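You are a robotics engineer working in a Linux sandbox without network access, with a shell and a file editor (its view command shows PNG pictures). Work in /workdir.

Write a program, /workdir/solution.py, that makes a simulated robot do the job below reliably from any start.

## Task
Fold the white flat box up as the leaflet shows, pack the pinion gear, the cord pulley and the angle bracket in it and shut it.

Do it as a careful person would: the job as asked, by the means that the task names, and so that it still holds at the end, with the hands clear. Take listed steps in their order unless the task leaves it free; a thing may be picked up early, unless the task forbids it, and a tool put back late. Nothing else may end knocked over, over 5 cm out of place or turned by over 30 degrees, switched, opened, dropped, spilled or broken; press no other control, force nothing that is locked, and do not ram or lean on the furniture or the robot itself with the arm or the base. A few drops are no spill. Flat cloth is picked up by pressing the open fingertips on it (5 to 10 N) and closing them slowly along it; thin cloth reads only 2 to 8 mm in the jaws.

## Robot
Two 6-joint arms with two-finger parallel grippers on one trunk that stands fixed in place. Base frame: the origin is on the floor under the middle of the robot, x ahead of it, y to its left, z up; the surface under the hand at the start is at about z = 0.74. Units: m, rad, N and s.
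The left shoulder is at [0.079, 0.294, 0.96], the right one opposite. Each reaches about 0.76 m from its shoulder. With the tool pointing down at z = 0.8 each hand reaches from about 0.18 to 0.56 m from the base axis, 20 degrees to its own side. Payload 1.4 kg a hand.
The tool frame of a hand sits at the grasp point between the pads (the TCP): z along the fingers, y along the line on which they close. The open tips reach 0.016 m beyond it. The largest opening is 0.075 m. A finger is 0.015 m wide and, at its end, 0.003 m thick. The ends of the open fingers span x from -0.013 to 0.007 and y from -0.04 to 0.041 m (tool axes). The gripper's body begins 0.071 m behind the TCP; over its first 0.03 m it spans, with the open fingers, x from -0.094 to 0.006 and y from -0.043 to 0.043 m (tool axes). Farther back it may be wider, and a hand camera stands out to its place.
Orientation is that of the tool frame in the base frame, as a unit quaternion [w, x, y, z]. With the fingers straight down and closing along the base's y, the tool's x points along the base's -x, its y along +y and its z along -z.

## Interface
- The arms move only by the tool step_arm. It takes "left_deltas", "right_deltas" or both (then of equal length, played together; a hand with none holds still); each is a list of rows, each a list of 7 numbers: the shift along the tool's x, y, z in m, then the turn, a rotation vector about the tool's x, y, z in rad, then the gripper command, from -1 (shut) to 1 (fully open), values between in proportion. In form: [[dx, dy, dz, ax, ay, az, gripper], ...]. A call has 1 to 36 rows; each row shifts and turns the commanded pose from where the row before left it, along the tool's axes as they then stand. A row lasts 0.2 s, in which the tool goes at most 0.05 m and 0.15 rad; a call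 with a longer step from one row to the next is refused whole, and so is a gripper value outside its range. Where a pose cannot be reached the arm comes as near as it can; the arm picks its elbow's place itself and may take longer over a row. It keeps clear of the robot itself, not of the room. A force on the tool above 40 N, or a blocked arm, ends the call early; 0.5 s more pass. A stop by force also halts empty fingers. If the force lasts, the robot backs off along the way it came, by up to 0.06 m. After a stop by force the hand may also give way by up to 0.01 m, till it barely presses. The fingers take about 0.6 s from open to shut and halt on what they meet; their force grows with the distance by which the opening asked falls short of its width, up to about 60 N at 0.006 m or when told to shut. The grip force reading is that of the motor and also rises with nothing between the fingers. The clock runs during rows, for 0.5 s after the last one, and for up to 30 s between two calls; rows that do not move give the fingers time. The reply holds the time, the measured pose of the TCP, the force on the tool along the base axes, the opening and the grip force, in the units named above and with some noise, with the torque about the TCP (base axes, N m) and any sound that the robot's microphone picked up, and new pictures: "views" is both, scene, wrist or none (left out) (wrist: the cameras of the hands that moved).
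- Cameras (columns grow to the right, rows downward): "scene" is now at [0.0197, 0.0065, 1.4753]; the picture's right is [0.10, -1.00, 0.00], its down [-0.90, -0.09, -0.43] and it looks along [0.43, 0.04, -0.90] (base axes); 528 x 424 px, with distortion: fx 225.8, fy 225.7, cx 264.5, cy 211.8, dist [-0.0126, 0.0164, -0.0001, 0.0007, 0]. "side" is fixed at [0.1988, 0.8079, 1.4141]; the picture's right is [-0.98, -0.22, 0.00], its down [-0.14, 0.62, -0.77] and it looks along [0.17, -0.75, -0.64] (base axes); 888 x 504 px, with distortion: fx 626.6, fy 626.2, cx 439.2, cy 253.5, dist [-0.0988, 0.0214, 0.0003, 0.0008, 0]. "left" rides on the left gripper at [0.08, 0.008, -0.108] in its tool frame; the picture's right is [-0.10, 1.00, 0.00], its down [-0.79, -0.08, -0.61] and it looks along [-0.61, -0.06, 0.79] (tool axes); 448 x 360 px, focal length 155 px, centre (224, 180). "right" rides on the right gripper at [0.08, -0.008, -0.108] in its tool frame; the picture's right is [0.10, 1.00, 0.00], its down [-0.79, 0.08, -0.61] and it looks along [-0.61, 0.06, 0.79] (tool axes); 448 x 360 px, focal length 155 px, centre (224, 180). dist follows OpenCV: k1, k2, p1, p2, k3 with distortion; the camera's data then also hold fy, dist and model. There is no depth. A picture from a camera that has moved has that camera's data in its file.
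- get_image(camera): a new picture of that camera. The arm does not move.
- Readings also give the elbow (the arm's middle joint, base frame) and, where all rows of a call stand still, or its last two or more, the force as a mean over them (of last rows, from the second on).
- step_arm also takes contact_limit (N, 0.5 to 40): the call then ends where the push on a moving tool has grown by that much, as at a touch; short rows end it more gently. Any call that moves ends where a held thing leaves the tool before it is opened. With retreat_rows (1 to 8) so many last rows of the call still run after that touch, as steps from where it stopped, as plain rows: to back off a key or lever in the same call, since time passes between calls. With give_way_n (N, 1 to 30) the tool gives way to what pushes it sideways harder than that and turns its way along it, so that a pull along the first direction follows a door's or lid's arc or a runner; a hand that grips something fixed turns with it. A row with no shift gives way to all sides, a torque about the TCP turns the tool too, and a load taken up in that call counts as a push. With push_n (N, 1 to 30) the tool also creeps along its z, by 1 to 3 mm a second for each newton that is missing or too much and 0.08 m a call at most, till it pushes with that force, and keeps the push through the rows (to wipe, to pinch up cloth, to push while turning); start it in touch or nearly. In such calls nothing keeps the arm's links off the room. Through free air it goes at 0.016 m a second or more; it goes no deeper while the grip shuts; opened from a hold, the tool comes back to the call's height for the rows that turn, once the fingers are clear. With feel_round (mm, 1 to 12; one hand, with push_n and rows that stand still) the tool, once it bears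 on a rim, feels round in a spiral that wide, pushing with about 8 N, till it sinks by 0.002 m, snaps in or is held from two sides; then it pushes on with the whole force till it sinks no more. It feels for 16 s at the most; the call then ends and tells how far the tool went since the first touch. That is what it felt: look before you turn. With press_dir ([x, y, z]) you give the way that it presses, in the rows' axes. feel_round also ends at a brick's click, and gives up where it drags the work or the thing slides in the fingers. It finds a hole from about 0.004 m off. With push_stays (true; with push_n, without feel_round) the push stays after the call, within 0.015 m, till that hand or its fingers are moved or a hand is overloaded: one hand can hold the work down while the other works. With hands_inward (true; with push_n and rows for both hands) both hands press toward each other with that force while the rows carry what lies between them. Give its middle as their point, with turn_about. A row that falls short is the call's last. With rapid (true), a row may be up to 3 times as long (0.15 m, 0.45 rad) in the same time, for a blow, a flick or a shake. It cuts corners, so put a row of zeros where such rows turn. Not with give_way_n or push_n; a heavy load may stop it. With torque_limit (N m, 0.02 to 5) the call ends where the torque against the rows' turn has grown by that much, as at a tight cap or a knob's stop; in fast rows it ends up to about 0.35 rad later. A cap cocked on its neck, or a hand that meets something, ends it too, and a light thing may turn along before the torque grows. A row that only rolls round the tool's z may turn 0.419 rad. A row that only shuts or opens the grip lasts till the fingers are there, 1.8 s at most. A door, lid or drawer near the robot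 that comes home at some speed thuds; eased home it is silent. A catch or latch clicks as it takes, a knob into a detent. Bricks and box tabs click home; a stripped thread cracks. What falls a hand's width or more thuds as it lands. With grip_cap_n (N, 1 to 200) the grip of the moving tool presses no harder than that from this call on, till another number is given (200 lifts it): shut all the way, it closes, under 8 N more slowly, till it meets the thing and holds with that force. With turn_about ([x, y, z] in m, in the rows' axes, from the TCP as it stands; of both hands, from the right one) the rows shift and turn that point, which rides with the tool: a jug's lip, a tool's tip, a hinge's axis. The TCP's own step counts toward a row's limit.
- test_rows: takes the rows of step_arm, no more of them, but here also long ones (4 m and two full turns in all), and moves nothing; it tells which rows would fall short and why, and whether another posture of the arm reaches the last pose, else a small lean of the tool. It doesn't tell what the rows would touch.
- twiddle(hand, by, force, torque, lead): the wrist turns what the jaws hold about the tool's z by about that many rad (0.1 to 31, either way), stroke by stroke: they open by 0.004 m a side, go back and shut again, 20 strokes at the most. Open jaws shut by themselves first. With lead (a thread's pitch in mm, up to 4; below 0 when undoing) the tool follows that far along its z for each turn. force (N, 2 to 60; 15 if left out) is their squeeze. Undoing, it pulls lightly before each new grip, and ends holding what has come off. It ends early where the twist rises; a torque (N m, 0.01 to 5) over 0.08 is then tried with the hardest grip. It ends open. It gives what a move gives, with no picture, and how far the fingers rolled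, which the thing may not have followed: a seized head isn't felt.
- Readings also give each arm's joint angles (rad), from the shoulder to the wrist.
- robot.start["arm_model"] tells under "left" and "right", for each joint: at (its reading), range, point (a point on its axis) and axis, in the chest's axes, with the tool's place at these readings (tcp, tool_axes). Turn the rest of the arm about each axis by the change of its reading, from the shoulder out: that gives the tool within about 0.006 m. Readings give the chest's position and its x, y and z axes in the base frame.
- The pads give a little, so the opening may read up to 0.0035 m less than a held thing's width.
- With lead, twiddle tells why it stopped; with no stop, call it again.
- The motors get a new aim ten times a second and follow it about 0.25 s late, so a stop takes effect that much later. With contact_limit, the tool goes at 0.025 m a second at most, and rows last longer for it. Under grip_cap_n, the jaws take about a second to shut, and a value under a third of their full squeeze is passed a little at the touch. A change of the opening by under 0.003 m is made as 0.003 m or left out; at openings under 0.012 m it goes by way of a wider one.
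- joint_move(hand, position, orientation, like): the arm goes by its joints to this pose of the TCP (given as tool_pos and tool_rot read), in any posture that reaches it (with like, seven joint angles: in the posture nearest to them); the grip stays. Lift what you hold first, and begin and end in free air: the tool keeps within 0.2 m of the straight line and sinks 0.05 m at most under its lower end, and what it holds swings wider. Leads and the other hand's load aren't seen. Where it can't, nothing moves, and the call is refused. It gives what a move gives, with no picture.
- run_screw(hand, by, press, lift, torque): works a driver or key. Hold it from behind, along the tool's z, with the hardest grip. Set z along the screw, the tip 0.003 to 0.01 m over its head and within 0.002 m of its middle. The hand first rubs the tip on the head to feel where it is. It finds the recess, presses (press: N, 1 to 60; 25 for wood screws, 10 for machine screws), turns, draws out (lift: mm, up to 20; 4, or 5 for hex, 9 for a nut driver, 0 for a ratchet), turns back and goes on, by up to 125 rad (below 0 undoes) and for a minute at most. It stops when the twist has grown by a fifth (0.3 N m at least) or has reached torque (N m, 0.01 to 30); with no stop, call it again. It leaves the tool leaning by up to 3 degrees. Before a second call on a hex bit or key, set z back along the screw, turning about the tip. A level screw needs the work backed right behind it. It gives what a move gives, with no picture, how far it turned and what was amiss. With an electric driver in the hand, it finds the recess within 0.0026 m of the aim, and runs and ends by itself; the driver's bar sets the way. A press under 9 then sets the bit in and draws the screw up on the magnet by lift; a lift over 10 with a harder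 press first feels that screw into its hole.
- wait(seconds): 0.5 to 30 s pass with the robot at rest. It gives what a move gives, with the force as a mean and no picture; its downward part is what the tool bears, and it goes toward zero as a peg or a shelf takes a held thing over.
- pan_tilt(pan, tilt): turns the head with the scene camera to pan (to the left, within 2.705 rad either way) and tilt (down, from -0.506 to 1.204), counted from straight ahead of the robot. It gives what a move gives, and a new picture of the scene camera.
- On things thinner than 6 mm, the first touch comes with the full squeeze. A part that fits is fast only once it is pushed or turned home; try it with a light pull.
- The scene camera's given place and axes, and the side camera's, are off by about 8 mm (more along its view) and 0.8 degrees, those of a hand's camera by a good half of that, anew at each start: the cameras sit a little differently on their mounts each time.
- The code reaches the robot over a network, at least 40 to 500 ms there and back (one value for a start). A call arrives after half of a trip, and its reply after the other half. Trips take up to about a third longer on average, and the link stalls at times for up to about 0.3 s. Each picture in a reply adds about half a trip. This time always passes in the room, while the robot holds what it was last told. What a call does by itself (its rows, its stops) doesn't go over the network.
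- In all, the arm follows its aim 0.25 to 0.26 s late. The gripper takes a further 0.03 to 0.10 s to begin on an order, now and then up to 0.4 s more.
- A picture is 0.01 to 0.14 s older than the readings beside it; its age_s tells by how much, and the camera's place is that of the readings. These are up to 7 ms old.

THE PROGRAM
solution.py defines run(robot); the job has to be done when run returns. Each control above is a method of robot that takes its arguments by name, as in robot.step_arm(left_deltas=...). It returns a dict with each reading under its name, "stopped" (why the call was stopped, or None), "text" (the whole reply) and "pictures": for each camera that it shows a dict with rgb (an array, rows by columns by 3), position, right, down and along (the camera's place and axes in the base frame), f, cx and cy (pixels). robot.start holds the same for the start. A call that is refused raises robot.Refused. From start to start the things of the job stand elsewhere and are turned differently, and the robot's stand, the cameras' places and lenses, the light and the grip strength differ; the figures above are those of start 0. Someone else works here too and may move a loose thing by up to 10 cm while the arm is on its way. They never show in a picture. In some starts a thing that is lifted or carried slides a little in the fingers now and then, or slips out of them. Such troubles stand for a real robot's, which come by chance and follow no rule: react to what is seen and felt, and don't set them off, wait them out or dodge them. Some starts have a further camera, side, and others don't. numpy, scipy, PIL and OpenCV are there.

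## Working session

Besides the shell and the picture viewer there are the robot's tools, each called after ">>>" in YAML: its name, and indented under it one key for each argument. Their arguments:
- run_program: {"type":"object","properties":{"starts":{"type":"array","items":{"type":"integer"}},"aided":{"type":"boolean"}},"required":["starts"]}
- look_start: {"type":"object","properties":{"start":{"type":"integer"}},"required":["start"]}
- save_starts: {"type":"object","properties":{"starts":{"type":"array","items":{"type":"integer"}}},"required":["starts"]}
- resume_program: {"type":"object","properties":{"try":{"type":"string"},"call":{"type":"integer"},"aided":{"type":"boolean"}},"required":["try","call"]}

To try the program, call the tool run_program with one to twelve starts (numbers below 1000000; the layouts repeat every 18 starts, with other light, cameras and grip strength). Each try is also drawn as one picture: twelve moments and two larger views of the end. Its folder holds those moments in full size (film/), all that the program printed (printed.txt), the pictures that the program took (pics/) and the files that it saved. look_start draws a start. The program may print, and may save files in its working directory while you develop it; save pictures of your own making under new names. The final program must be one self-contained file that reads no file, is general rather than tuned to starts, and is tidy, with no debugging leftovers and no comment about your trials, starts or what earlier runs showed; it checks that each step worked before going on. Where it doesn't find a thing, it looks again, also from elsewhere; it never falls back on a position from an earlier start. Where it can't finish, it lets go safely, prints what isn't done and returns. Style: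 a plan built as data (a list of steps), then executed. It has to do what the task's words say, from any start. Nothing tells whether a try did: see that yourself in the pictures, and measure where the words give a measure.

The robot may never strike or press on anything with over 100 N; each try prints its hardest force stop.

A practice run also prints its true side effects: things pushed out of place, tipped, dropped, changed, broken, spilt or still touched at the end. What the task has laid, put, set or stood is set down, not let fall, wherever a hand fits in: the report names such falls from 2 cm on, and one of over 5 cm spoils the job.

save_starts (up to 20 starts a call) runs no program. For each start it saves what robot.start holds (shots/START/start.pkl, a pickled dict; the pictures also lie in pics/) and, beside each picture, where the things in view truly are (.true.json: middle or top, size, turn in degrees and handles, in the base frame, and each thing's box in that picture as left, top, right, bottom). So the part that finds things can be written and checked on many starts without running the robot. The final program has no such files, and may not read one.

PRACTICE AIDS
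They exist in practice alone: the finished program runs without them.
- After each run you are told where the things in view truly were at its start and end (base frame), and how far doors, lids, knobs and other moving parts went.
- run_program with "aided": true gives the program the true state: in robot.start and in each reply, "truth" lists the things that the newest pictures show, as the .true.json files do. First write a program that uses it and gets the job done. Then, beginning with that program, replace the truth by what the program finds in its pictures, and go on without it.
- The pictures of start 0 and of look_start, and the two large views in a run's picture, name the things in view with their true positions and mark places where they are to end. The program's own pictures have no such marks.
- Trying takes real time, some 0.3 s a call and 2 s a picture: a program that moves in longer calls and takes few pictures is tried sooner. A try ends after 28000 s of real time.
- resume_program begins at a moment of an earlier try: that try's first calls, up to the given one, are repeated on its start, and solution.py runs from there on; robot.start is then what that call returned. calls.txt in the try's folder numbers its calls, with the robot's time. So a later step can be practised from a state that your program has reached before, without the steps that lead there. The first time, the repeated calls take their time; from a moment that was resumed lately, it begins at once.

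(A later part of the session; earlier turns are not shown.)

```bash
cd /workdir && cat dev/core.py dev/model.py
```

```text
from scipy.optimize import least_squares
from dataclasses import dataclass, field, replace
H=('left','right'); SIGN={'left':-1,'right':1}; OTHER={'left':'right','right':'left'}
MOUNT={'left':(np.array([.08,.008,-.108]),rv([-0.4975,-0.548,1.6016])),'right':(np.array([.08,-.008,-.108]),rv([-0.5335,-0.4835,1.4152]))}
TIPS=np.array([[.005,-.0391,.0165],[.005,.0391,.0165]]); TIP=np.array([0,0,.0165]); UP=np.array([0,0,1.]); OPEN=.075
KP=np.array([80,80,80,10,10,10.]); FLEX=np.radians([0,.07,.1,.8,1.,0]); TABLE=.74; GIVE=.55*FLEX
class Trouble(Exception): pass
class Aim:
    """where a point of the tool (off, tool axes) is to be, with the tool's axes, the opening and the force to exert"""
    def __init__(s,p,R,off=TIP,grip=None,force=(0,0,0),free=False,at=(0,0,0)):
        s.at=np.array(at,float); s.p,s.R,s.off,s.grip,s.force,s.free=np.array(p,float),R,np.array(off,float),grip,np.array(force,float),free
    def but(s,**k): return Aim(**{**s.__dict__,**k})
    def moved(s,d,**k): return s.but(p=s.p+d,**k)
    @property
    def tcp(s): return s.p-s.R@s.off
    def toward(s,o,t):
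        p0=s.tcp+s.R@o.off if not np.allclose(s.off[[0,2]],o.off[[0,2]]) or s.off[1]*o.off[1]<=0 else None
        a=s if p0 is None else s.but(p=p0,off=o.off); mix=lambda x,y:x+(y-x)*t
        return Aim(mix(a.p,o.p),s.R@rv(logR(s.R.T@o.R)*t),mix(a.off,o.off),o.grip if o.grip<=0 else mix(s.grip,o.grip),mix(s.force,o.force),at=mix(s.at,o.at))
class Arm:
    def __init__(s,h,model,r):
        s.h=h; s.kin=Kin(model); s.x=np.zeros(18); s.fr=np.c_[np.radians([.25,.95,.65,.55,.55,.45]),np.zeros(6)]
        s.P=np.array([np.diag([(.3*d)**2,(.4*d)**2]) for d in s.fr[:,0]]); s.read(r); s.reset(OPEN)
    def reset(s,grip):
        s.qc=s.q.copy(); s.qd=s.q.copy(); s.cmd=s.kin.fk(s.q); s.side=np.zeros(6); p,R=s.pose(s.q); s.aim=Aim(p+R@TIP,R,grip=grip)
    def read(s,r):
        q0=np.array(r[s.h+'_joint angles'])[IDX]; p=np.array(r[s.h+'_tool_pos']); J=s.kin.jac(q0)[:3]
        s.q=q0+J.T@np.linalg.solve(J@J.T+.03*np.eye(3),p-s.kin.fk(q0)[0]); s.width=r[s.h+'_grip_width']; s.squeeze=r[s.h+'_grasp_force']
    def grav(s,q):
        p,R,P,A=s.kin.fk(q,True); C=np.array([.5*(P[1]+P[2]),.5*(P[2]+P[3]),.5*(P[3]+P[4]),P[5],p+R@[-.044,0,-.08]]); m=np.array([1.47,.98,.47,.4,.6])
        return np.array([A[j]@cross(m[max(j-1,0):]@(C[max(j-1,0):]-P[j]),[0,0,-9.81]) for j in range(6)])
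    def slack(s,q,x=None,g=None):
        x=s.x if x is None else x
        return x[:6]+(FLEX+x[12:18])*(s.grav(q) if g is None else g)
    def pose(s,q): return s.kin.fk(q+s.slack(q))
    def load(s):
        e=s.qc-s.q-s.fr[:,1]; return KP*(e-np.clip(e,-s.fr[:,0],s.fr[:,0]))
    def true(s): return s.kin.fk(s.q+s.slack(s.q)-GIVE*s.load())
    def point(s,off=None):
        p,R=s.true(); return p+R@(s.aim.off if off is None else off)
    def touched(s,z):
        p=s.point(); J=s.kin.jac(s.q); j=(J[:3]+cross(J[3:].T,p-s.true()[0]).T)[2]; w=np.array([1,1,1,.3,.3,.3]); s.x[:6]+=w*j*(TABLE+z-p[2])/(w*j@j); print('   dz',round((TABLE+z-p[2])*1e3,1))
    def force(s):
        J=s.kin.jac(s.q); J=J[:3]+cross(J[3:].T,s.kin.fk(s.q)[1]@s.aim.off).T; w=1/(KP*s.fr[:,0])
        return np.linalg.lstsq(J.T*w[:,None],w*KP*(s.qc-s.q-s.fr[:,1]),rcond=None)[0]
    def camera(s,q,x=None,g=None):
        x=s.x if x is None else x; p,R=s.kin.fk(q+s.slack(q,x,g)); m=MOUNT[s.h]
        return p+R@(m[0]+x[6:9]),R@rv(x[9:12])@m[1]
    def solve(s,a,q0=None):
        if q0 is None:
            d=a.tcp-s.kin.pt[0]; q0=np.array([np.arctan2(d[1],d[0])*np.sign(s.kin.ax[0,2]),.6,1.3,1.,1.57,0])
            R=s.kin.fk(q0)[1]; q0[5]=np.clip(np.sign(s.kin.fk(q0,True)[3][5]@R[:,2])*logR(R.T@a.R)[2],-2,2)
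        q,e=s.kin.ik(a.tcp,a.R,q0+s.slack(q0),lim=False); q=q-s.slack(q-s.x[:6])
        return q,(min((q-s.kin.rng[:,0]).min(),(s.kin.rng[:,1]-q).min()) if e<1e-3 else -1)
    def row(s,q,a):
        tau=s.kin.jac(q).T@np.r_[a.force,cross(a.R@a.off+a.at,a.force)]; q=q+GIVE*tau; grip=s.aim.grip if a.off[1]*s.aim.off[1]>0<a.grip<s.aim.grip else a.grip; s.aim=a
        s.side=np.clip(s.side+(q-s.qd)/np.radians(.08),-1,1); s.qd=q
        s.qc=q+s.side*s.fr[:,0]+s.fr[:,1]+tau/KP; p,R=s.kin.fk(s.qc); p0,R0=s.cmd
        d,t=R0.T@(p-p0),logR(R0.T@R); cut=min(1,.049/(np.linalg.norm(d)+1e-9),.147/(np.linalg.norm(t)+1e-9)); s.cmd=(p0+R0@d*cut,R0@rv(t*cut))
        return [*map(float,d*cut),*map(float,t*cut),float(np.clip(grip/.0375-1,-1,1))]
    def learn(s,q_before):
        moved=s.q-q_before; far=np.linalg.norm(moved)
        for j in range(6):
            s.P[j]+=np.diag([.03,.1])*s.fr[j,0]**2*min(1,.15+far)
            h=np.array([s.side[j],1]); e=s.qd[j]-s.q[j]
            if abs(s.side[j])<.9 or (abs(moved[j])<.001 and e*s.side[j]<0): continue
            k=s.P[j]@h/(h@s.P[j]@h+(.15*s.fr[j,0])**2); s.fr[j]+=k*e; s.P[j]-=np.outer(k,h@s.P[j]); s.fr[j,0]=np.clip(s.fr[j,0],.002,.04)
class Rig:
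    def __init__(s,robot):
        s.rb=robot; s.r=robot.start; s.arm={h:Arm(h,robot.start['arm_model'][h],s.r) for h in H}; s.n=0; s.T={}
    def note(s,r):
        s.n+=1
        for t in r.get('truth') or []: s.T[t['name'].replace('white flat box ','')]=dict(t,at=s.n)
    def plan(s,P,v,w):
        """the rows' aims and joint angles for lists of aims, one list a hand"""
        out={h:[] for h in P}; cur={h:(s.arm[h].aim,s.arm[h].qd) for h in P}
        for i in range(max(map(len,P.values()))):
            nxt={}; k=1
            for h in P:
                A=s.arm[h]; a,q=cur[h]; b=P[h][i] if i<len(P[h]) and P[h][i] else a.but(free=False); b=b.but(grip=a.grip) if b.grip is None else b; qb=None
                if b.free:
                    qb,m=A.solve(b)
                    if m<.04: raise Trouble(f'{h} hand cannot reach {b.p} {qb} {m}')
                    F=[A.kin.fk(q+(qb-q)*t) for t in np.linspace(0,1,7)]
                    k=max(k,*(6*max(np.linalg.norm(f[0]-g[0])/.04,np.linalg.norm(logR(f[1].T@g[1]))/.125) for f,g in zip(F,F[1:])))
                else:
                    d,f=np.linalg.norm(b.tcp-a.tcp),np.linalg.norm((b.force-a.force)*[1,1,.4]); t=np.linalg.norm(logR(a.R.T@b.R))
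                    k=max(k,d/v,t/w,f/1.5,(d+.005*f)/.04,(t+.02*f)/.135,abs(b.grip-a.grip)/.004*(a.off[1]*b.off[1]>0<b.grip<a.grip))
                nxt[h]=(b,qb)
            k=int(np.ceil(k-1e-6))
            for h in P:
                A=s.arm[h]; a,q=q0=cur[h]; b,qb=nxt[h]
                for t in np.arange(1,k+1)/k:
                    c=a.toward(b,t)
                    if b.free: q=q0[1]+(qb-q0[1])*t
                    else:
                        q,m=A.solve(c,q)
                        if m<.04: raise Trouble(f'{h} hand cannot reach {c.p} {q} {m}')
                    out[h].append((q,c))
                cur[h]=(b,q)
        return out
    def move(s,v=.025,w=.075,hold=1,touch=False,cap=None,**P):
        P={h:a if isinstance(a,list) else [a] for h,a in P.items()}; seq=s.plan(P,v,w); N=len(next(iter(seq.values()))); size=36-hold
        for i in range(0,N,size):
            kw={'grip_cap_n':cap} if cap else {}; before={h:s.arm[h].q for h in P}
            for h in P:
                kw[h+'_deltas']=[s.arm[h].row(*x) for x in seq[h][i:i+size]+seq[h][-1:]*(hold if i+size>=N else 0)]
            r=s.r=s.rb.step_arm(**kw); s.note(r)
            extra=[l for l in r['text'].split('\n') if not l.startswith(('clock','left_','right_','chest','head','left joints','right joints','truth','stops so'))]
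            if extra: print('   !!',s.n,[e[:190] for e in extra])
            if 'out of reach' in r['text']: raise Trouble('short')
            for h in H: s.arm[h].read(r)
            s.clicks+=r['text'].count('click')
            if r['stopped'] or 'commanded pose is now' in r['text']:
                for A in s.arm.values(): A.reset(A.aim.grip)
                return False
            for h in P:
                if not touch and not s.arm[h].aim.force.any(): s.arm[h].learn(before[h])
        return True
    clicks=0
    def insist(s,**k):
        for i in range(6):
            if s.move(touch=True,**k): return
        raise Trouble('stops')
    def grip(s,h,g,cap=None):
        A=s.arm[h]; A.aim=A.aim.but(grip=g); row=[0.]*6+[g/.0375-1]
        r=s.r=s.rb.step_arm(**{h+'_deltas':[row,row]},**({'grip_cap_n':cap} if cap else {})); s.note(r)
        for k in H: s.arm[k].read(r)
        return A.width
    def settle(s,*hs,tol=.001,n=3):
        for i in range(n):
            todo=[h for h in hs if np.linalg.norm(s.arm[h].point()-s.arm[h].aim.p)>tol]
            if not todo: break
            for h in todo:
                A=s.arm[h]; q,_=A.solve(A.aim,A.qd); e=q-A.q; big=abs(e)*np.maximum(np.linalg.norm(A.kin.jac(q)[:3],axis=0),.05)>tol/3
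                A.side=np.where(big,np.sign(e),A.side); A.qd=q
            s.move(**{h:None for h in todo})
    def pic(s,cam,name=None):
        r=s.rb.get_image(camera=cam); s.note(r); c=r['pictures'][cam]
        if cam in H: A=s.arm[cam]; c=with_T(c,*A.camera(A.q)); c['q']=A.q; c['load']=A.load()
        if name: pickle.dump(dict(pic=c,cam=cam,T=s.T,n=s.n,arms={h:(*s.arm[h].true(),s.arm[h].width) for h in H}),open(f'{s.n:03d}_{name}.pkl','wb'))
        return c
    def mark(s,name):
        d={k:v for k,v in s.__dict__.items() if k not in ('rb','r')}; d['arm']={h:{**a.__dict__,'kin':a.kin.__dict__,'aim':a.aim.__dict__} for h,a in s.arm.items()}
        pickle.dump(d,open(name+'.state','wb')); print('MARK',name,'call',s.n,'clock',s.r['clock'])
def restore(robot,fn,cls=None):
    cls=cls or Rig; b=cls.__new__(cls); b.__dict__=pickle.load(open(fn,'rb')); b.rb=robot; b.r=robot.start
    for h,d in b.arm.items():
        a=Arm.__new__(Arm); a.__dict__=d; k=Kin.__new__(Kin); k.__dict__=d['kin']; a.kin=k; a.aim=Aim(**d['aim']); b.arm[h]=a
    return b
def calibrate(A,obs):
    c0=obs[0][0]; m=MOUNT[A.h]; gs=proj(with_T(c0,*m),TIPS)
    T=[[find_tip(c['rgb'],g) for g in gs] for c,f in obs]; T=np.median([t for t in T if t[0] is not None and t[1] is not None],0)
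    G=[A.grav(c['q']) for c,f in obs]; W=[np.linalg.inv(np.linalg.cholesky(np.linalg.inv(f['A'])*.25+np.diag([.0005]*3+[.002]*3)**2)) for c,f in obs]
    def res(x):
        r=[]
        for (c,f),g,w in zip(obs,G,W):
            p,R=A.camera(c['q'],x,g); r+=list(w@np.r_[p-f['p'],logR(R@f['R'].T)])
        r+=list(((proj(with_T(c0,m[0]+x[6:9],rv(x[9:12])@m[1]),TIPS)-T)/.25).ravel())
        return np.r_[r,x/np.r_[.015,.015,.015,.045,.045,.045,[.004]*3,[.01]*3,np.radians([.01,.04,.05,.3,.5,.01])]]
    o=least_squares(res,A.x,x_scale=.01,loss='soft_l1'); A.x=o.x; p,R=A.pose(A.qd); A.aim=A.aim.but(p=p+R@A.aim.off,R=R); return o.cost
def hand(face=0,lean=0,pitch=0):
    """tool axes in the box frame. face: turn of the flare from +v (ccw); lean: top toward the right as seen facing; pitch: top toward the flare"""
    return Rz(face)@Ry(lean)@Rx(-pitch)@Rz(90)@DOWN
def _half(pts): return pts+[(-u,v) for u,v in pts[::-1]]
PANEL={'base':(None,(0,0),(0,0),_half([(86.5,-62.5),(86.5,62.5)])),
 'front wall':('base',(0,-62.5),(0,-1),_half([(87,-100),(87,-62.5)])),
 'wall top':('front wall',(0,-100),(0,-1),_half([(83.5,-106.5),(83.5,-100)])),
 'inner wall':('wall top',(0,-106.5),(0,-1),_half([(81,-140),(83.5,-106.5)])),
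 'back wall':('base',(0,62.5),(0,1),_half([(87,62.5),(87,100)])),
 'lid':('back wall',(0,100),(0,1),_half([(83,100),(83,216)])),
 'lid flap':('lid',(0,216),(0,1),_half([(78,216),(66,244.5)]))}
for _h,_k in (('right',1),('left',-1)):
    _m=lambda pts,kv=1:[(_k*u,kv*v) for u,v in pts][::_k*kv]
    PANEL[_h+' side']=('base',(86.5*_k,0),(_k,0),_m([(86.5,-59.5),(124,-59.5),(124,59.5),(86.5,59.5)]))
    for _e,_n in ((1,'back'),(-1,'front')):
        PANEL[f'{_h} {_n} ear']=(_h+' side',(0,59.5*_e),(0,_e),_m([(90,59.5),(121.5,59.5),(121.5,86),(112,105),(90,105)],_e))
    PANEL[_h+' lid wing']=('lid',(82*_k,0),(_k,0),_m([(82,107),(95,113.5),(104.5,125.5),(111,139),(111,197.5),(82,208)]))
def panel(name,ang):
    """turn and shift that take a panel's points on the flat blank (mm, z=0 in the card's middle) to the box frame"""
    parent,at,out,_=PANEL[name]
    if parent is None: return np.eye(3),np.array([0,0,1.4])
    R,t=panel(parent,ang); Q=rv(np.radians(ang.get(name,0))*np.array([out[1],-out[0],0])); at=np.array([*at,0.])
    return R@Q,t+R@(at-Q@at)
def axes(along,flare):
    z=np.array(along,float); z/=np.linalg.norm(z); x=-np.array(flare,float); x-=z*(x@z); x/=np.linalg.norm(x); return np.c_[x,cross(z,x),z]
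```

```bash
cd /workdir && sed -n 1,135p dev/skills.py
```

```text
sin=lambda d:np.sin(np.radians(d)); cos=lambda d:np.cos(np.radians(d))
AHEAD=Rz(-90)
class Job(Rig):
    def sync(s):
        t=s.T['white flat box']; s.box=np.array([*t['centre'][:2],t['yaw']])
    def frame(s,box=None):
        x,y,yaw=s.box if box is None else box; return np.array([x,y,TABLE]),Rz(yaw)
    def at(s,h,p,R,finger=0,grip=None,force=(0,0,0),span=None,off=None,box=None,**k):
        """aim given in the box frame (mm) for the right hand, mirrored for the left; finger: 0 between the tips, 1 or -1 the tip on the tool's +y or -y side"""
        O,B=s.frame(box); M=np.diag([SIGN[h],1,1.]); m=np.diag([1,SIGN[h],1.])
        off=TIP+[0,finger*(grip if span is None else span)/2 if finger else 0,0] if off is None else np.array(off)
        return Aim(O+B@M@np.array(p)*1e-3,B@M@R@m,m@off,grip,B@M@np.array(force,float),**k)
    def where(s,h,off=None):
        O,B=s.frame(); return np.round(1e3*B.T@(s.arm[h].point(off)-O)*[SIGN[h],1,1],1)
    def home(s,h): return Aim([.3,-.29*SIGN[h],.93],AHEAD@hand(),free=True)
    def rise(s,h,z=.075):
        a=s.arm[h].aim; return a.moved(UP*max(0,TABLE+z-a.p[2]),force=(0,0,0),free=False)
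    def over(s,h,a,z=.075):
        return [s.rise(h,z),a.moved(UP*max(0,TABLE+z-a.p[2]),force=(0,0,0),free=True),a.but(force=(0,0,0))]
    def away(s,*hs): s.move(v=.03,**{h:[s.rise(h),s.home(h)] for h in hs})
    def rep(s,tag,hs,*names):
        t=s.T['white flat box']; hs=[hs] if isinstance(hs,str) else hs
        print(f'{s.n:3d} {tag}',*[f"{h[0]}{s.where(h)} F{np.round(s.frame()[1].T@s.arm[h].force()*[SIGN[h],1,1],1)} w{s.arm[h].width*1e3:.1f} g{s.arm[h].squeeze:.0f}" for h in hs],
              *[f"{n}={s.T[n]['now']:.0f}{'' if s.T[n]['at']==s.n else '?'}" for n in names if n in s.T],f"box{np.round(np.array(t['centre'])*1e3).astype(int)} {t['yaw']:.0f} t{t['tilt']}")
    def snap(s,cam,tag,hs,*names):
        s.pic(cam,cam[0] if cam!='scene' else 'c'); s.rep(tag,hs,*names)
    def calib_all(s):
        for h in H:
            obs=[]
            for p,R in (((20,30,113),hand(30)),((75,30,76),hand(0,35)),((50,0,75),hand(80,0,-20)),((30,40,64),hand(20,0,5)),((60,20,74),hand(10,15,-10))):
                s.move(hold=2,**{h:s.at(h,p,R,grip=OPEN,free=True,box=(.34,0,-90)),OTHER[h]:s.home(OTHER[h])}); c=s.pic(h,'cal'+h[0]); f=fit_cam(c,s.box)
                if f and f['n']>60: obs.append((c,f)); cost=calibrate(s.arm[h],obs)
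            print(h,len(obs),round(cost,1),np.degrees(s.arm[h].x[:6]))
    def follow(s,hs,tol=.003,n=3,most=7):
        for i in range(n):
            e={h:(s.arm[h].aim.p-s.arm[h].point())*[1,1,0] for h in hs}
            if max(map(np.linalg.norm,e.values()))<tol: break
            P={}
            for h in hs:
                a=s.arm[h].aim; f=a.force+170*e[h]; f[:2]*=min(1,most/np.linalg.norm(f[:2])); P[h]=a.but(force=f,free=False)
            s.move(touch=True,**P)
    def drag(s,goal):
        goal=np.array(goal,float); spot=lambda h,box,z=3,**k:s.at(h,(105,0,z),Rz((-90-box[2])*SIGN[h])@hand(0,20),grip=0,box=box,**k)
        s.move(**{h:s.over(h,spot(h,s.box,12)) for h in H}); s.move(touch=True,**{h:spot(h,s.box,force=(0,0,-7)) for h in H})
        way={}
        for h in H:
            s.arm[h].touched(.003); A=[spot(h,s.box+(goal-s.box)*t,force=(0,0,-4)) for t in np.linspace(0,1,5)]; d=A[-1].p-A[0].p; d/=np.linalg.norm(d)+.003
            way[h]=[a.but(force=a.force+2.2*d) for a in A]
        s.move(v=.014,touch=True,**way); s.rep('drag',H); s.follow(H); s.rep('drag',H)
        s.move(touch=True,hold=0,**{h:[s.arm[h].aim.but(force=(0,0,-3)),s.rise(h),s.home(h)] for h in H})
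    def bite(s,h,u,a0,w):
        n=h+' side'; at=lambda lean,grip,span,N,z=3:s.at(h,(u,-30,z),hand(0,lean),FI,grip,(0,0,-N),span)
        g0=(86.5+37.5*cos(a0)-u)*1e-3; g=min(OPEN,g0+.011); lean=np.degrees(.003/g0)+.7 if a0<5 else 0
        s.move(touch=True,**{h:s.over(h,at(lean,g,g,0,9),.04)+[at(lean,g,g,20)]}); s.arm[h].touched(.003); s.rep('press',h)
        s.move(touch=True,cap=18,hold=3,**{h:at(lean,0,g0,20)})
        s.move(touch=True,w=w,hold=0,**{h:at(-33,0,g0-.006,20)}); s.rep('lifted',h,n); g=min(OPEN,g0+.008)
        s.move(touch=True,cap=200,w=.12,**{h:[at(-33,g,g,8),at(-15,g,g,0,35)]}); s.snap(h,'rest',h,n); s.sync()
    def lift_side(s,h):
        for i in range(4):
            a=s.T[h+' side']['now']
            if a<5: s.bite(h,74,0,.12)
            elif a<13: s.bite(h,55,a,.055)
    def stand_side(s,h,trials=((4,0),)):
        o=OTHER[h]; n=h+' side'; N=(n,h+' front ear'); a0=s.T[n]['now']; R=hand(10,38)
        def arc(a,f,gap=0):
            p=max(38,min(a,64)); w=np.array([cos(a),0,sin(a)]); t=np.array([-sin(a),0,cos(a)]); x=np.array([cos(max(a,38)),0,sin(max(a,38))])
            return s.at(h,np.array([86.5,0,1.4])+37.5*w-1.5*t-9*x+[gap,0,0],hand(0,90-p),-FI,.028,f*t)
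        s.move(touch=True,**{o:s.over(o,s.press(o,(18,0),0,R).moved(.008*UP))+[s.press(o,(18,0),20,R)],h:s.over(h,arc(a0,0,18),.04)}); s.arm[o].touched(.003); s.snap(h,'ready',h,*N); s.sync()
        held=s.arm[o].aim; lean=lambda a:held.but(force=held.force-.45*a.force*[1,1,0],free=False)
        for way in ([arc(a0,0,2),arc(a0+8,2.5),arc(max(a0+15,42),4.6),arc(60,5.4),arc(78,5.5),arc(95,5.5)],):
            s.move(touch=True,v=.012,**{h:way,o:[lean(a) for a in way]}); s.rep('push',h,*N)
        for hard,secs in trials:
            way=[arc(95,5),arc(112,5.6),arc(130,5.6),arc(141,6),arc(143,6).but(force=arc(143,6).force-hard*UP)]
            s.move(touch=True,v=.012,**{h:way,o:[lean(a) for a in way]}); s.snap(h,f'push {hard}',h,*N)
            if secs: s.note(s.rb.wait(seconds=secs)); s.snap(h,f'held {secs}',h,*N)
            way=[arc(135,4),arc(115,1),arc(90,0),arc(76,0)]
            s.move(touch=True,**{h:way,o:[lean(a) for a in way]}); s.snap(h,'stood',h,*N)
        s.move(**{h:way[-1].moved(.04*UP)}); s.away(*H); s.sync()
    def press(s,h,p,N,R=None,push=(0,0)):
        return s.at(h,(*p,3),hand(20,25) if R is None else R,grip=0,force=(*push,-N))
    def on(s,h,name,ang,p,R,*a,**k):
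        """aim given on the flat blank (for the right half), carried along with a panel"""
        Q,t=panel(name,ang); return s.at(h,Q@np.array([*p,0.][:3])+t,Q@R,*a,**k)
    def upto(s,h,aims):
        A=s.arm[h]; q=A.qd
        for i,a in enumerate(aims):
            q,m=A.solve(a,q)
            if m<.05: return aims[:i]
        return aims
    def ear(s,h,end,mid=80):
        e=f"{'back' if end>0 else 'front'} ear"; n=f'{h} {e}'; a0=s.T[n]['now']; s1=s.T[h+' side']['now']; s0=min(s1,mid-1); first=a0
        R=axes((-cos(12),end*sin(12),0),(0,end,0))
        at=lambda a,g,side=mid,u=104.5:s.on(h,'right '+e,{'right side':side,'right '+e:a},(u,end*86.5),R,0,g)
        come=lambda u:at(a0,.03+(first-a0)*3e-4,s1,104.5).but(R=at(first,0,s0).R).moved(UP*(u-104.5)*1e-3)
        while s.arm[h].solve(come(150))[1]<.06 and first<50: first+=2
        print('to',first)
        s.move(**{h:[s.rise(h),come(150).but(free=True),come(104.5)]}); s.rep('round',h,n)
        s.move(touch=True,hold=2,**{h:[come(104.5).but(grip=.012),at(first,0,s0),None]}); s.rep('shut',h,n)
        way=s.upto(h,[at(a,0) for a in [*np.linspace(first,120,5)[1:],*range(122,152,2)]]); print('to',120+2*(len(way)-4))
        s.move(touch=True,w=.135,hold=2,**{h:way[:4]+way[-1:]}); s.note(s.rb.wait(seconds=10)); s.pic('scene','c'); s.rep('turned',h,n,h+' side')
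        s.move(touch=True,w=.13,**{h:[at(120,0),at(103,0,86),at(90,0,91),at(90,.022,91),None,at(90,.022,91,150)]}); s.snap(h,'ear',h,n,h+' side'); s.sync()
    def ears(s,h):
        o=OTHER[h]; s.move(touch=True,**{o:s.over(o,s.press(o,(55,140),0,hand(10,35)).moved(.008*UP))+[s.press(o,(55,140),10,hand(10,35))]}); s.sync()
        s.ear(h,1); s.ear(h,-1); s.away(*H); s.sync()
    def raw(s,*a,**k): return s.at('right',*a,**k)
    def rep2(s,tag,*names):
        t=s.T['white flat box']; O,B=s.frame()
        print(f'{s.n:3d} {tag}',*[f"{h[0]}{np.round(1e3*B.T@(s.arm[h].point()-O)).astype(int)} F{np.round(B.T@s.arm[h].force()).astype(int)} w{s.arm[h].width*1e3:.1f} g{s.arm[h].squeeze:.0f}" for h in H if s.arm[h].aim.p[2]<.92],
              *[f"{''.join(w[0] for w in n.split())}={s.T[n]['now']:.0f}{'' if s.T[n]['at']==s.n else '?'}" for n in names if n in s.T],f"box{np.round(np.array(t['centre'])*1e3).astype(int)} {t['yaw']:.0f} t{t['tilt']}")
    def take(s,h,name):
        t=s.T[name]; x,y=t['centre'][:2]; az=np.degrees(np.arctan2(y+.3*SIGN[h],x-.06))
        face=az if name!='angle bracket' else (t['yaw']-az+90)%180-90+az
        a=Aim([x,y,TABLE+.003],Rz(face)@AHEAD@hand(),grip=OPEN)
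        s.move(**{h:s.over(h,a)}); s.grip(h,0,20); print(name,round(s.arm[h].width*1e3,1)); return face
    def put(s,h,x,y,face,z=.003):
        a=Aim([x,y,TABLE+z],Rz(face)@AHEAD@hand(),grip=0); g=s.arm[h].width+.016
        s.move(touch=True,**{h:s.over(h,a.moved(.01*UP))+[a.but(force=(0,0,-3))]}); s.move(touch=True,cap=200,**{h:[a.but(grip=g),None,a.moved(.075*UP,grip=g)]})
    def turn_box(s,goal):
        h='right'; a0=s.T['right side']['now']; R=axes((-cos(25),sin(25),0),(0,1,0)); goal=np.array(goal,float)
        at=lambda g,u=106,box=None,N=0:s.on(h,'right side',{'right side':91},(u,15),R,0,g,(0,0,-N),box=box)
        mid=lambda b:b[:2]+(Rz(b[2])@[0,.052,0])[:2]
        def way(t):
            yaw=s.box[2]+(goal[2]-s.box[2])*t; m=mid(s.box)+(mid(goal)-mid(s.box))*t-[.015*np.sin(np.pi*t)*abs(goal[2]-s.box[2])/90,0]
            return np.r_[m-(Rz(yaw)@[0,.052,0])[:2],yaw]
        s.move(**{h:[s.rise(h),at(.032,150).but(free=True),at(.032)]}); s.move(touch=True,hold=2,**{h:[at(.012),at(0),None]})
        s.move(touch=True,w=.1,hold=2,**{h:[at(0,box=way(t)) for t in np.linspace(0,1,7)[1:]]})
        s.move(touch=True,**{h:[at(.025,box=goal),None,at(.025,150,goal)]}); s.snap(h,'turned',h,'right side'); s.sync()
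    def hold(s,N=18,p=(-8,30),lean=-33):
        o='left'; a=s.raw((*p,3),hand(-90,lean),grip=0,force=(0,0,-N)); s.move(touch=True,**{o:s.over(o,a.moved(.008*UP))+[a]}); s.arm[o].touched(.003); s.sync()
    def tipped(s,a,pivot,deg,box=None):
        """an aim carried round a line along u through pivot (v, z in mm); positive lifts what lies behind it"""
        O,B=s.frame(box); c=O+B@np.array([0,*pivot])*1e-3; Q=rv(B[:,0]*np.radians(deg)); return a.but(p=c+Q@(a.p-c),R=Q@a.R,free=False)
    def under_front(s):
        h,o='right','left'; a0=s.T['left side']['now']; R=axes((-cos(25),-sin(25),0),(0,-1,0))
        at=lambda g,u=106:s.on(o,'right side',{'right side':91},(u,25),R,0,g)
```

```bash
cd /workdir && sed -n 136,262p dev/skills.py
```

```text
        low=lambda v,z=4,g=.042:s.raw((-48,v,z),hand(-90,52),-FI,g)
        s.move(**{o:[s.rise(o),at(.032,150).but(free=True),at(.032)],h:s.over(h,low(-156,12),.05)}); s.move(touch=True,hold=2,**{o:[at(.012),at(0),None]})
        s.move(touch=True,**{o:s.tipped(at(0),(244,0),-3.6),h:low(-156)}); s.pic(h,'r'); s.rep2('tilted','front wall')
        s.move(touch=True,v=.015,**{h:low(-125)}); s.rep2('under','front wall')
        rest=lambda *a:s.tipped(at(*a),(244,0),-1.8)
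        s.move(touch=True,**{o:[rest(0),rest(.025),None,rest(.025,160)],h:[None,None,None,low(-125,4,.022)]}); s.pic(h,'r'); s.rep2('rests','front wall')
    def raise_front(s):
        h,o='right','left'; N=('front wall','wall top','inner wall'); B=s.frame()[1]; U=-48
        d=lambda a:np.array([0,-cos(a),sin(a)]); n=lambda a:np.array([0,sin(a),cos(a)])
        def arc(a,f):
            p=max(38,min(a,55))
            return s.raw(np.array([U,-100,1.4])+40*d(a)-1.5*n(a)-11*d(max(a,38)),hand(-90,90-p),-FI,.018 if a<40 else .012,f*n(a))
        s.hold(23,(3,-78),-42); held=s.arm[o].aim; lean=lambda a:held.but(force=held.force-.15*a.force*[1,1,0],free=False); s.rep2('held',*N); k=1
        for part in (((20,3),(42,5.4)),((60,6.6),(75,6.8)),((90,6.8),(102,6.8))):
            way=[arc(a,k*f) for a,f in part]; s.move(touch=True,v=.012,**{h:way,o:[lean(a) for a in way]}); s.pic(o,o[0]); s.rep2(f'A{part[-1][0]} k{k:.2f}',*N)
            k*=1+np.clip(150*(way[-1].p-s.arm[h].point())@B@n(part[-1][0])/part[-1][1],-.15,.15)
        s.note(s.rb.wait(seconds=6)); R=axes((0,1,0),(1,0,0))
        at=lambda a,b,g=0,f=0,v=-121,u=U:s.on(h,'inner wall',{'front wall':a,'wall top':b},(u,v),R,0,g,f*n(a))
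        s.move(touch=True,v=.015,hold=2,**{h:[arc(85,3.5),arc(64,.5),at(0,66,.014),at(0,66),None],o:held.but(free=False)}); s.rep2('pinched',*N)
        s.move(**{o:[held.but(force=(0,0,0),free=False),held.moved(B@[0,.04,.05],force=(0,0,0),free=False)]}); s.hold(20,(-8,32),-35); way=s.upto(h,[at(a,66-a/8,0,min(3,a/8)) for a in range(8,53,4)]); print('to',4+4*len(way))
        s.move(touch=True,w=.1,hold=5,**{h:way[:-1:4]+way[-1:]}); s.pic(o,'l'); s.rep2('lifted',*N)
        s.move(touch=True,w=.12,**{h:[at(27,62),at(27,62,.028),None,at(27,62,.028,0,-160)]}); s.pic(h,h[0]); s.rep2('rest',*N); s.sync()
        if s.T['front wall']['now']<15 or s.T['wall top']['now']<35: raise Trouble('front')
    def roll_front(s):
        h,o='right','left'; N=('front wall','wall top','inner wall','left front ear','left side'); B=s.frame()[1]; a0=s.T[N[0]]['now']
        n=lambda a:np.array([0,sin(a),cos(a)])
        def near(a,f,g=.064,back=0,lean=50,r=32):
            out=1.5+8*np.tan(np.radians(max(0,40-a)))
            return s.raw(np.array([-5,-62.5-r*cos(a),1.4+r*sin(a)])-out*n(a)+back*np.array([0,-sin(50),cos(50)]),hand(-90,lean),-FI,g,f*n(a))
        far=lambda v,z,lean,g,fv,fz:s.raw((-5,v,z),hand(-90,lean),FI,g*1e-3,(0,fv,fz))
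        s.move(**{h:[s.rise(h,.1),near(a0-10,0,back=50).but(free=True)]})
        held=s.arm[o].aim; lean=lambda f:held.but(force=held.force+B@[0,-f,0]); k=1
        for part in (((a0-10,0),(a0+5,1.5),(45,4.2),(58,5.5)),((74,6.3),(85,6.5))):
            way=[near(a,k*f,r=min(32,39-a/8)) for a,f in part]; s.move(touch=True,v=.012,**{h:way,o:[lean(.4*f*sin(a)) for a,f in part]}); s.pic(o,o[0]); s.rep2(f'up{part[-1][0]} k{k:.2f}',*N)
            k*=1+np.clip(150*(way[-1].p-s.arm[h].point())@B@n(part[-1][0])/part[-1][1],-.2,.2)
        step=lambda z,tilt,g,fv,fz:s.raw((-5,-63.5,z),hand(-90,tilt),-FI,g*1e-3,(0,fv,fz))
        if not s.move(touch=True,v=.012,**{h:[step(27,55,50,6.2*k,0),step(27,55,37,5.5*k,0)]}): raise Trouble('cut')
        s.rep2('narrow',*N)
        for x in ((28,38,34,1.5,-7),(28,25,31,-1.5,-12),(26,8,29,-1,-11),(22,0,26,0,-9),(20,0,17,0,-6),(20,0,6,0,-5)):
            s.insist(v=.012,hold=2,**{h:step(*x),o:held.but(free=False)}); s.pic(o,o[0]); s.rep2(f'roll{x}',*N)
        s.mark('pinched'); s.lock_front()
    def lock_front(s):
        h,o='right','left'; N=('front wall','wall top','inner wall','left front ear','left side'); B=s.frame()[1]; u,v,z=s.where(h); L=40.4-z; held=s.arm[o].aim
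        pry=lambda t,g:s.raw((u,v,40.4),hand(-90,-t),grip=g,force=(0,0,-12),off=TIP+[0,-FI*g/2,-L*1e-3])
        s.insist(**{o:[held.but(force=(0,0,0)),held.moved(B@[0,.03,.05],force=(0,0,0)),held.moved(B@[0,.09,.05],force=(0,0,0))]})
        for t in (8,16,24):
            g=(7.5+L*sin(t))/cos(t); s.insist(hold=2,**{h:pry(t,g*1e-3)}); s.pic(o,o[0]); s.rep2(f'pry{t} {g:.1f}',*N)
        s.mark('pried'); a=pry(24,g*1e-3+.012); b=pry(5,.026).but(force=(0,0,0)).moved(B@[0,-.004,0])
        s.move(touch=True,**{h:[a,None,b,b.moved(.05*UP)]}); s.pic(h,h[0]); s.rep2('free',*N)
    def seat(s):
        h='right'; a=s.raw((0,-59,41),hand(0),grip=0)
        s.move(touch=True,**{h:s.over(h,a.moved(.006*UP),.08)+[a.but(force=(0,0,-22))]}); s.pic(h,'r'); s.rep2('seated','front wall','wall top','inner wall'); s.move(touch=True,**{h:s.rise(h,.09)}); s.pic(h,'r'); s.rep2('free','front wall','wall top','inner wall'); s.sync()
    def shift(s,h,name,f,pitch,p,face,z):
        t=s.T[name]; x,y=t['centre'][:2]; f=f if name!='angle bracket' else (t['yaw']-f+90)%180-90+f; pose=lambda x,y,z,f:Aim([x,y,TABLE+z],Rz(f)@AHEAD@hand(0,0,pitch),grip=OPEN)
        a=pose(x,y,.003,f).moved(-Rz(f)@[.008*np.tan(np.radians(pitch)),0,0])
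        s.move(**{h:[s.rise(h,.09),a.moved(.05*UP,free=True)]}); s.pic(h,'p'); s.move(**{h:a}); print(name,s.grip(h,0,20)); s.move(**{h:s.rise(h,.07)}); s.pic(h,'p')
        a=pose(*p[:2],z,face).but(grip=0); g=s.arm[h].width+.012
        s.move(touch=True,**{h:s.over(h,a.moved(.01*UP))+[a.but(force=(0,0,-3))]}); s.move(touch=True,cap=200,**{h:[a.but(grip=g),None,a.moved(.075*UP,grip=g)]})
        s.pic(h,'p'); print(name,s.T[name]['centre'],np.round(p,3))
    def pack(s,h,name,u,face):
        O,B=s.frame(); s.shift(h,name,face/2,0,O+B@[u*1e-3,.008,0],face,.006)
    def lid(s,e,**more):
        b=max(0,min(e-9,89)) if e>95 or not s.raised else min(e,55+(e-55)*.7); return {'back wall':b,'lid':e-b,**{k.replace('_',' '):v for k,v in more.items()}}
    raised=False
    def roll(s,g,z=19,N=0,tilt=0,box=None,h='left'):
        """the jaws round the rolled front"""
        return s.tipped(s.at(h,(58,-59.3,z),hand(90,0,-42),0,g,(0,0,-N),box=box),(-64,0),tilt,box)
    def clasp(s,h='left'):
        s.move(**{h:[s.rise(h,.09),s.roll(.032,62,h=h).but(free=True),s.roll(.032,h=h)]}); s.move(touch=True,hold=2,**{h:[s.roll(.018,h=h),s.roll(0,h=h),s.roll(0,N=3,h=h)]})
    def unclasp(s,h='left',home=True): s.move(touch=True,**{h:[s.roll(0,h=h),s.roll(.028,h=h),None,s.roll(.028,70,h=h)]+[s.home(h)]*home})
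    def spade(s,h,e,f=0,out=0,down=0):
        t=np.clip((e-10)/70,0,1); be=95-35*t; Q,p=panel('lid',s.lid(e)); R=Q@Ry(-30+15*t)@axes((-sin(be),-cos(be),0),(-cos(be),sin(be),0))
        return s.at(h,Q@[109+out,152+30*t,-down]+p,R,grip=.044,force=f*Q[:,2],off=TIP+[0,-.022,-.017])
    def raise_back(s):
        h,o='right','left'; N=('back wall','lid','right lid wing'); s.raised=False; spade=lambda *a:s.spade(h,*a)
        s.clasp(); low=lambda out:spade(0,0,out,-15)
        s.move(touch=True,w=.06,**{o:s.roll(0,N=2,tilt=11),h:s.over(h,low(40),.06)}); s.pic(h,'r'); s.rep2('tilted',*N)
        if s.T['white flat box']['tilt']<5: raise Trouble('tilt')
        s.move(touch=True,**{h:low(0)}); s.move(touch=True,**{o:s.roll(0,N=8,tilt=-2),h:spade(22,1.5)}); s.pic(h,'r'); s.rep2('level',*N)
        s.move(touch=True,hold=3,**{h:[spade(e,2) for e in (40,60,80,95,112)]}); s.note(s.rb.wait(seconds=8)); s.pic(h,'r'); s.rep2(f'up',*N)
        s.raised=True; s.mark('up'); s.fold_wing(h,100,25)
    def wing(s,h,e,w,g=0,back=0):
        R=axes((-sin(56),-cos(56),0),(-cos(56),sin(56),0)); return s.on(h,'right lid wing',s.lid(e,right_lid_wing=w),np.array([94,182,0])-back*R[:,2],R,0,g)
    def fold_wing(s,h,e,w):
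        N=('back wall','lid',h+' lid wing')
        s.move(touch=True,hold=2,**{h:[s.wing(h,e,w,.03),s.wing(h,e,w,.012),s.wing(h,e,w),None]}); s.rep2('wing pinched',*N)
        s.move(touch=True,w=.12,hold=3,**{h:[s.wing(h,a,b) for a,b in (((e+70)/2,55),(70,85),(61,112))]}); s.pic('scene','c'); s.rep2('wing turned',*N)
        s.move(touch=True,w=.12,**{h:[s.wing(h,62,85),s.wing(h,62,62),s.wing(h,62,62,.03),None,s.wing(h,62,62,.03,45)]}); s.pic(h,h[0]); s.rep2('wing rest',*N); s.sync()
    def rest(s):
        s.pic('scene','c'); s.sync(); O,B=s.frame(); l=s.T['lid']['now']; p=B.T@(s.T['lid']['centre']-O)*1e3
        def off(b): Q,t=panel('lid',{'back wall':b,'lid':l}); return np.linalg.norm(Q@[0,158,0]+t-p)
        b=min(range(95),key=off); print('   rest',b,l,round(off(b),1),s.T['lid']['at']==s.n); s.bend=l; return b+l
    def flap(s):
        h,o='right','left'; N=('back wall','lid','lid flap','right lid wing'); be=54; R=axes([-cos(be),-sin(be),0],[-sin(be),cos(be),0]); e=s.rest(); b0=s.box.copy(); b1=np.array([.385,.07,-88])
        at=lambda e,f,g=0,back=0,t=0:s.on(h,'lid flap',s.lid(e,lid_flap=f),np.array([-3,228,0])-back*R[:,2],R,0,g,box=b0+(b1-b0)*t)
        held=lambda t:s.roll(0,N=3,box=b0+(b1-b0)*t)
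        f0=next(f for f in range(0,61,5) if min(s.arm[h].solve(at(e,f,0,b))[1] for b in (0,35))>.08); print('to',f0)
        s.move(**{h:[s.rise(h,.2),at(e,f0,.05,35).but(free=True)]}); s.pic(h,'r'); s.move(**{h:at(e,f0,.05)}); s.move(touch=True,hold=2,**{h:[at(e,f0,.015),at(e,f0),None]}); s.rep2('flap pinched',*N)
        way=((.85*e,65,.3),(.7*e,100,.7),(32,130,1),(23,151,1))
        s.move(touch=True,w=.12,**{h:[at(a,f,t=t) for a,f,t in way],o:[held(t) for a,f,t in way]}); s.note(s.rb.wait(seconds=10)); s.pic('scene','c'); s.rep2('held',*N)
        way=((38,122,1),(48,100,.6),(52,89,.3))
        s.move(touch=True,w=.12,**{h:[at(a,f,t=t) for a,f,t in way]+[at(52,89,.03,0,.3),None,at(52,89,.03,34,.3),at(52,89,.03,34,.3).moved([0,-.08,.03])],o:[held(t) for a,f,t in way]}); s.pic(h,'r'); s.rep2('rest',*N); s.sync()
    def fence(s,N=0,back=0,z=40.4,v=-60,g=0):
        return s.raw((42,v,z),hand(90,-18,-32),grip=g,force=(0,back,-N),off=TIP+[0,FI*(.0015+g/2),0])
    def left_wing(s):
        h='left'; s.unclasp(); s.rest(); s.clasp('right'); e=s.rest(); N=('back wall','lid','left lid wing')
        s.move(**{h:[s.rise(h,.15),s.spade(h,e,0,45,14).but(free=True)]}); s.pic(h,'l'); s.move(touch=True,**{h:[s.spade(h,e,0,0,14)]+[s.spade(h,a,f) for a,f in ((e+12,.6),(72,1.2),(90,1.8))]}); s.pic(h,'l'); s.rep2('up',*N)
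        s.fold_wing(h,85,25)
    def push(s,e,f,out=4,u=58):
        Q,t=panel('lid',s.lid(e)); return s.at('left',Q@[u,np.interp(e,[50,100],[172,192]),-out]+t,hand(0,np.interp(e,[80,140],[55,36]),np.interp(e,[40,100],[-12,0])),grip=0,force=f*Q[:,2])
    def close(s):
        h,o='left','right'; N=('back wall','lid','lid flap','left lid wing','right lid wing','left side'); push=s.push
        s.move(touch=True,hold=2,right=s.roll(0,N=3,box=CLOSING,h=o)); s.box=np.array(CLOSING); s.unclasp(o,False); e0=s.rest(); s.move(right=[s.fence(z=65),s.fence(z=46)],left=[push(e0,0,26,135).but(free=True),push(e0,0,26)]); s.settle(o); s.pic(o,'r'); s.sync()
        s.move(touch=True,right=[s.fence(2,z=40),s.fence(10,1),s.fence(17,3)]); s.pic(o,'r'); s.rep2('held',*N)
        way=[push(e0+12,.6,14),push(75,1.2,9),push(95,1.8),push(110,2.2),push(122,2.3),push(135,2.5)]
        s.move(touch=True,**{h:way,o:[s.fence(17,b) for b in (3.5,4.5,5.5,5.5,5.5,4.5)]}); s.pic(o,'r'); s.rep2('up',*N); s.sync(); s.shut()
    def shut(s):
        h,o='left','right'; N=('back wall','lid','lid flap','left lid wing','right lid wing','left side'); push=s.push; held=s.arm[o].aim.but(force=(2.5,0,-17))
        for part in (((148,2.8),),((158,3.5),),((165,4.5),),((172,6),),((180,9),),((180,18),)):
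            s.insist(v=.015,hold=2,**{h:[push(*x) for x in part],o:held}); s.pic(o,'r'); s.rep2(f'lid{part[-1]}',*N)
            if s.T['lid flap']['now']<78: raise Trouble('flap')
        s.insist(**{o:[held.but(force=(0,0,0)),held.moved([0,-.04,.04],force=(0,0,0))]}); s.pic(o,'r'); s.rep2('alone',*N)
        s.note(s.rb.wait(seconds=8)); s.insist(**{h:[push(180,0),s.rise(h,.12)]}); s.pic(o,'r'); s.rep2('free',*N)
FI=1 if (hand()@[0,1,0])[0]<0 else -1
PLACE=(.352,0,-90); FACING=(.36,0,-90)
SIDEWAYS=(.37,-.03,0)
CLOSING=(.38,0,-90)
```

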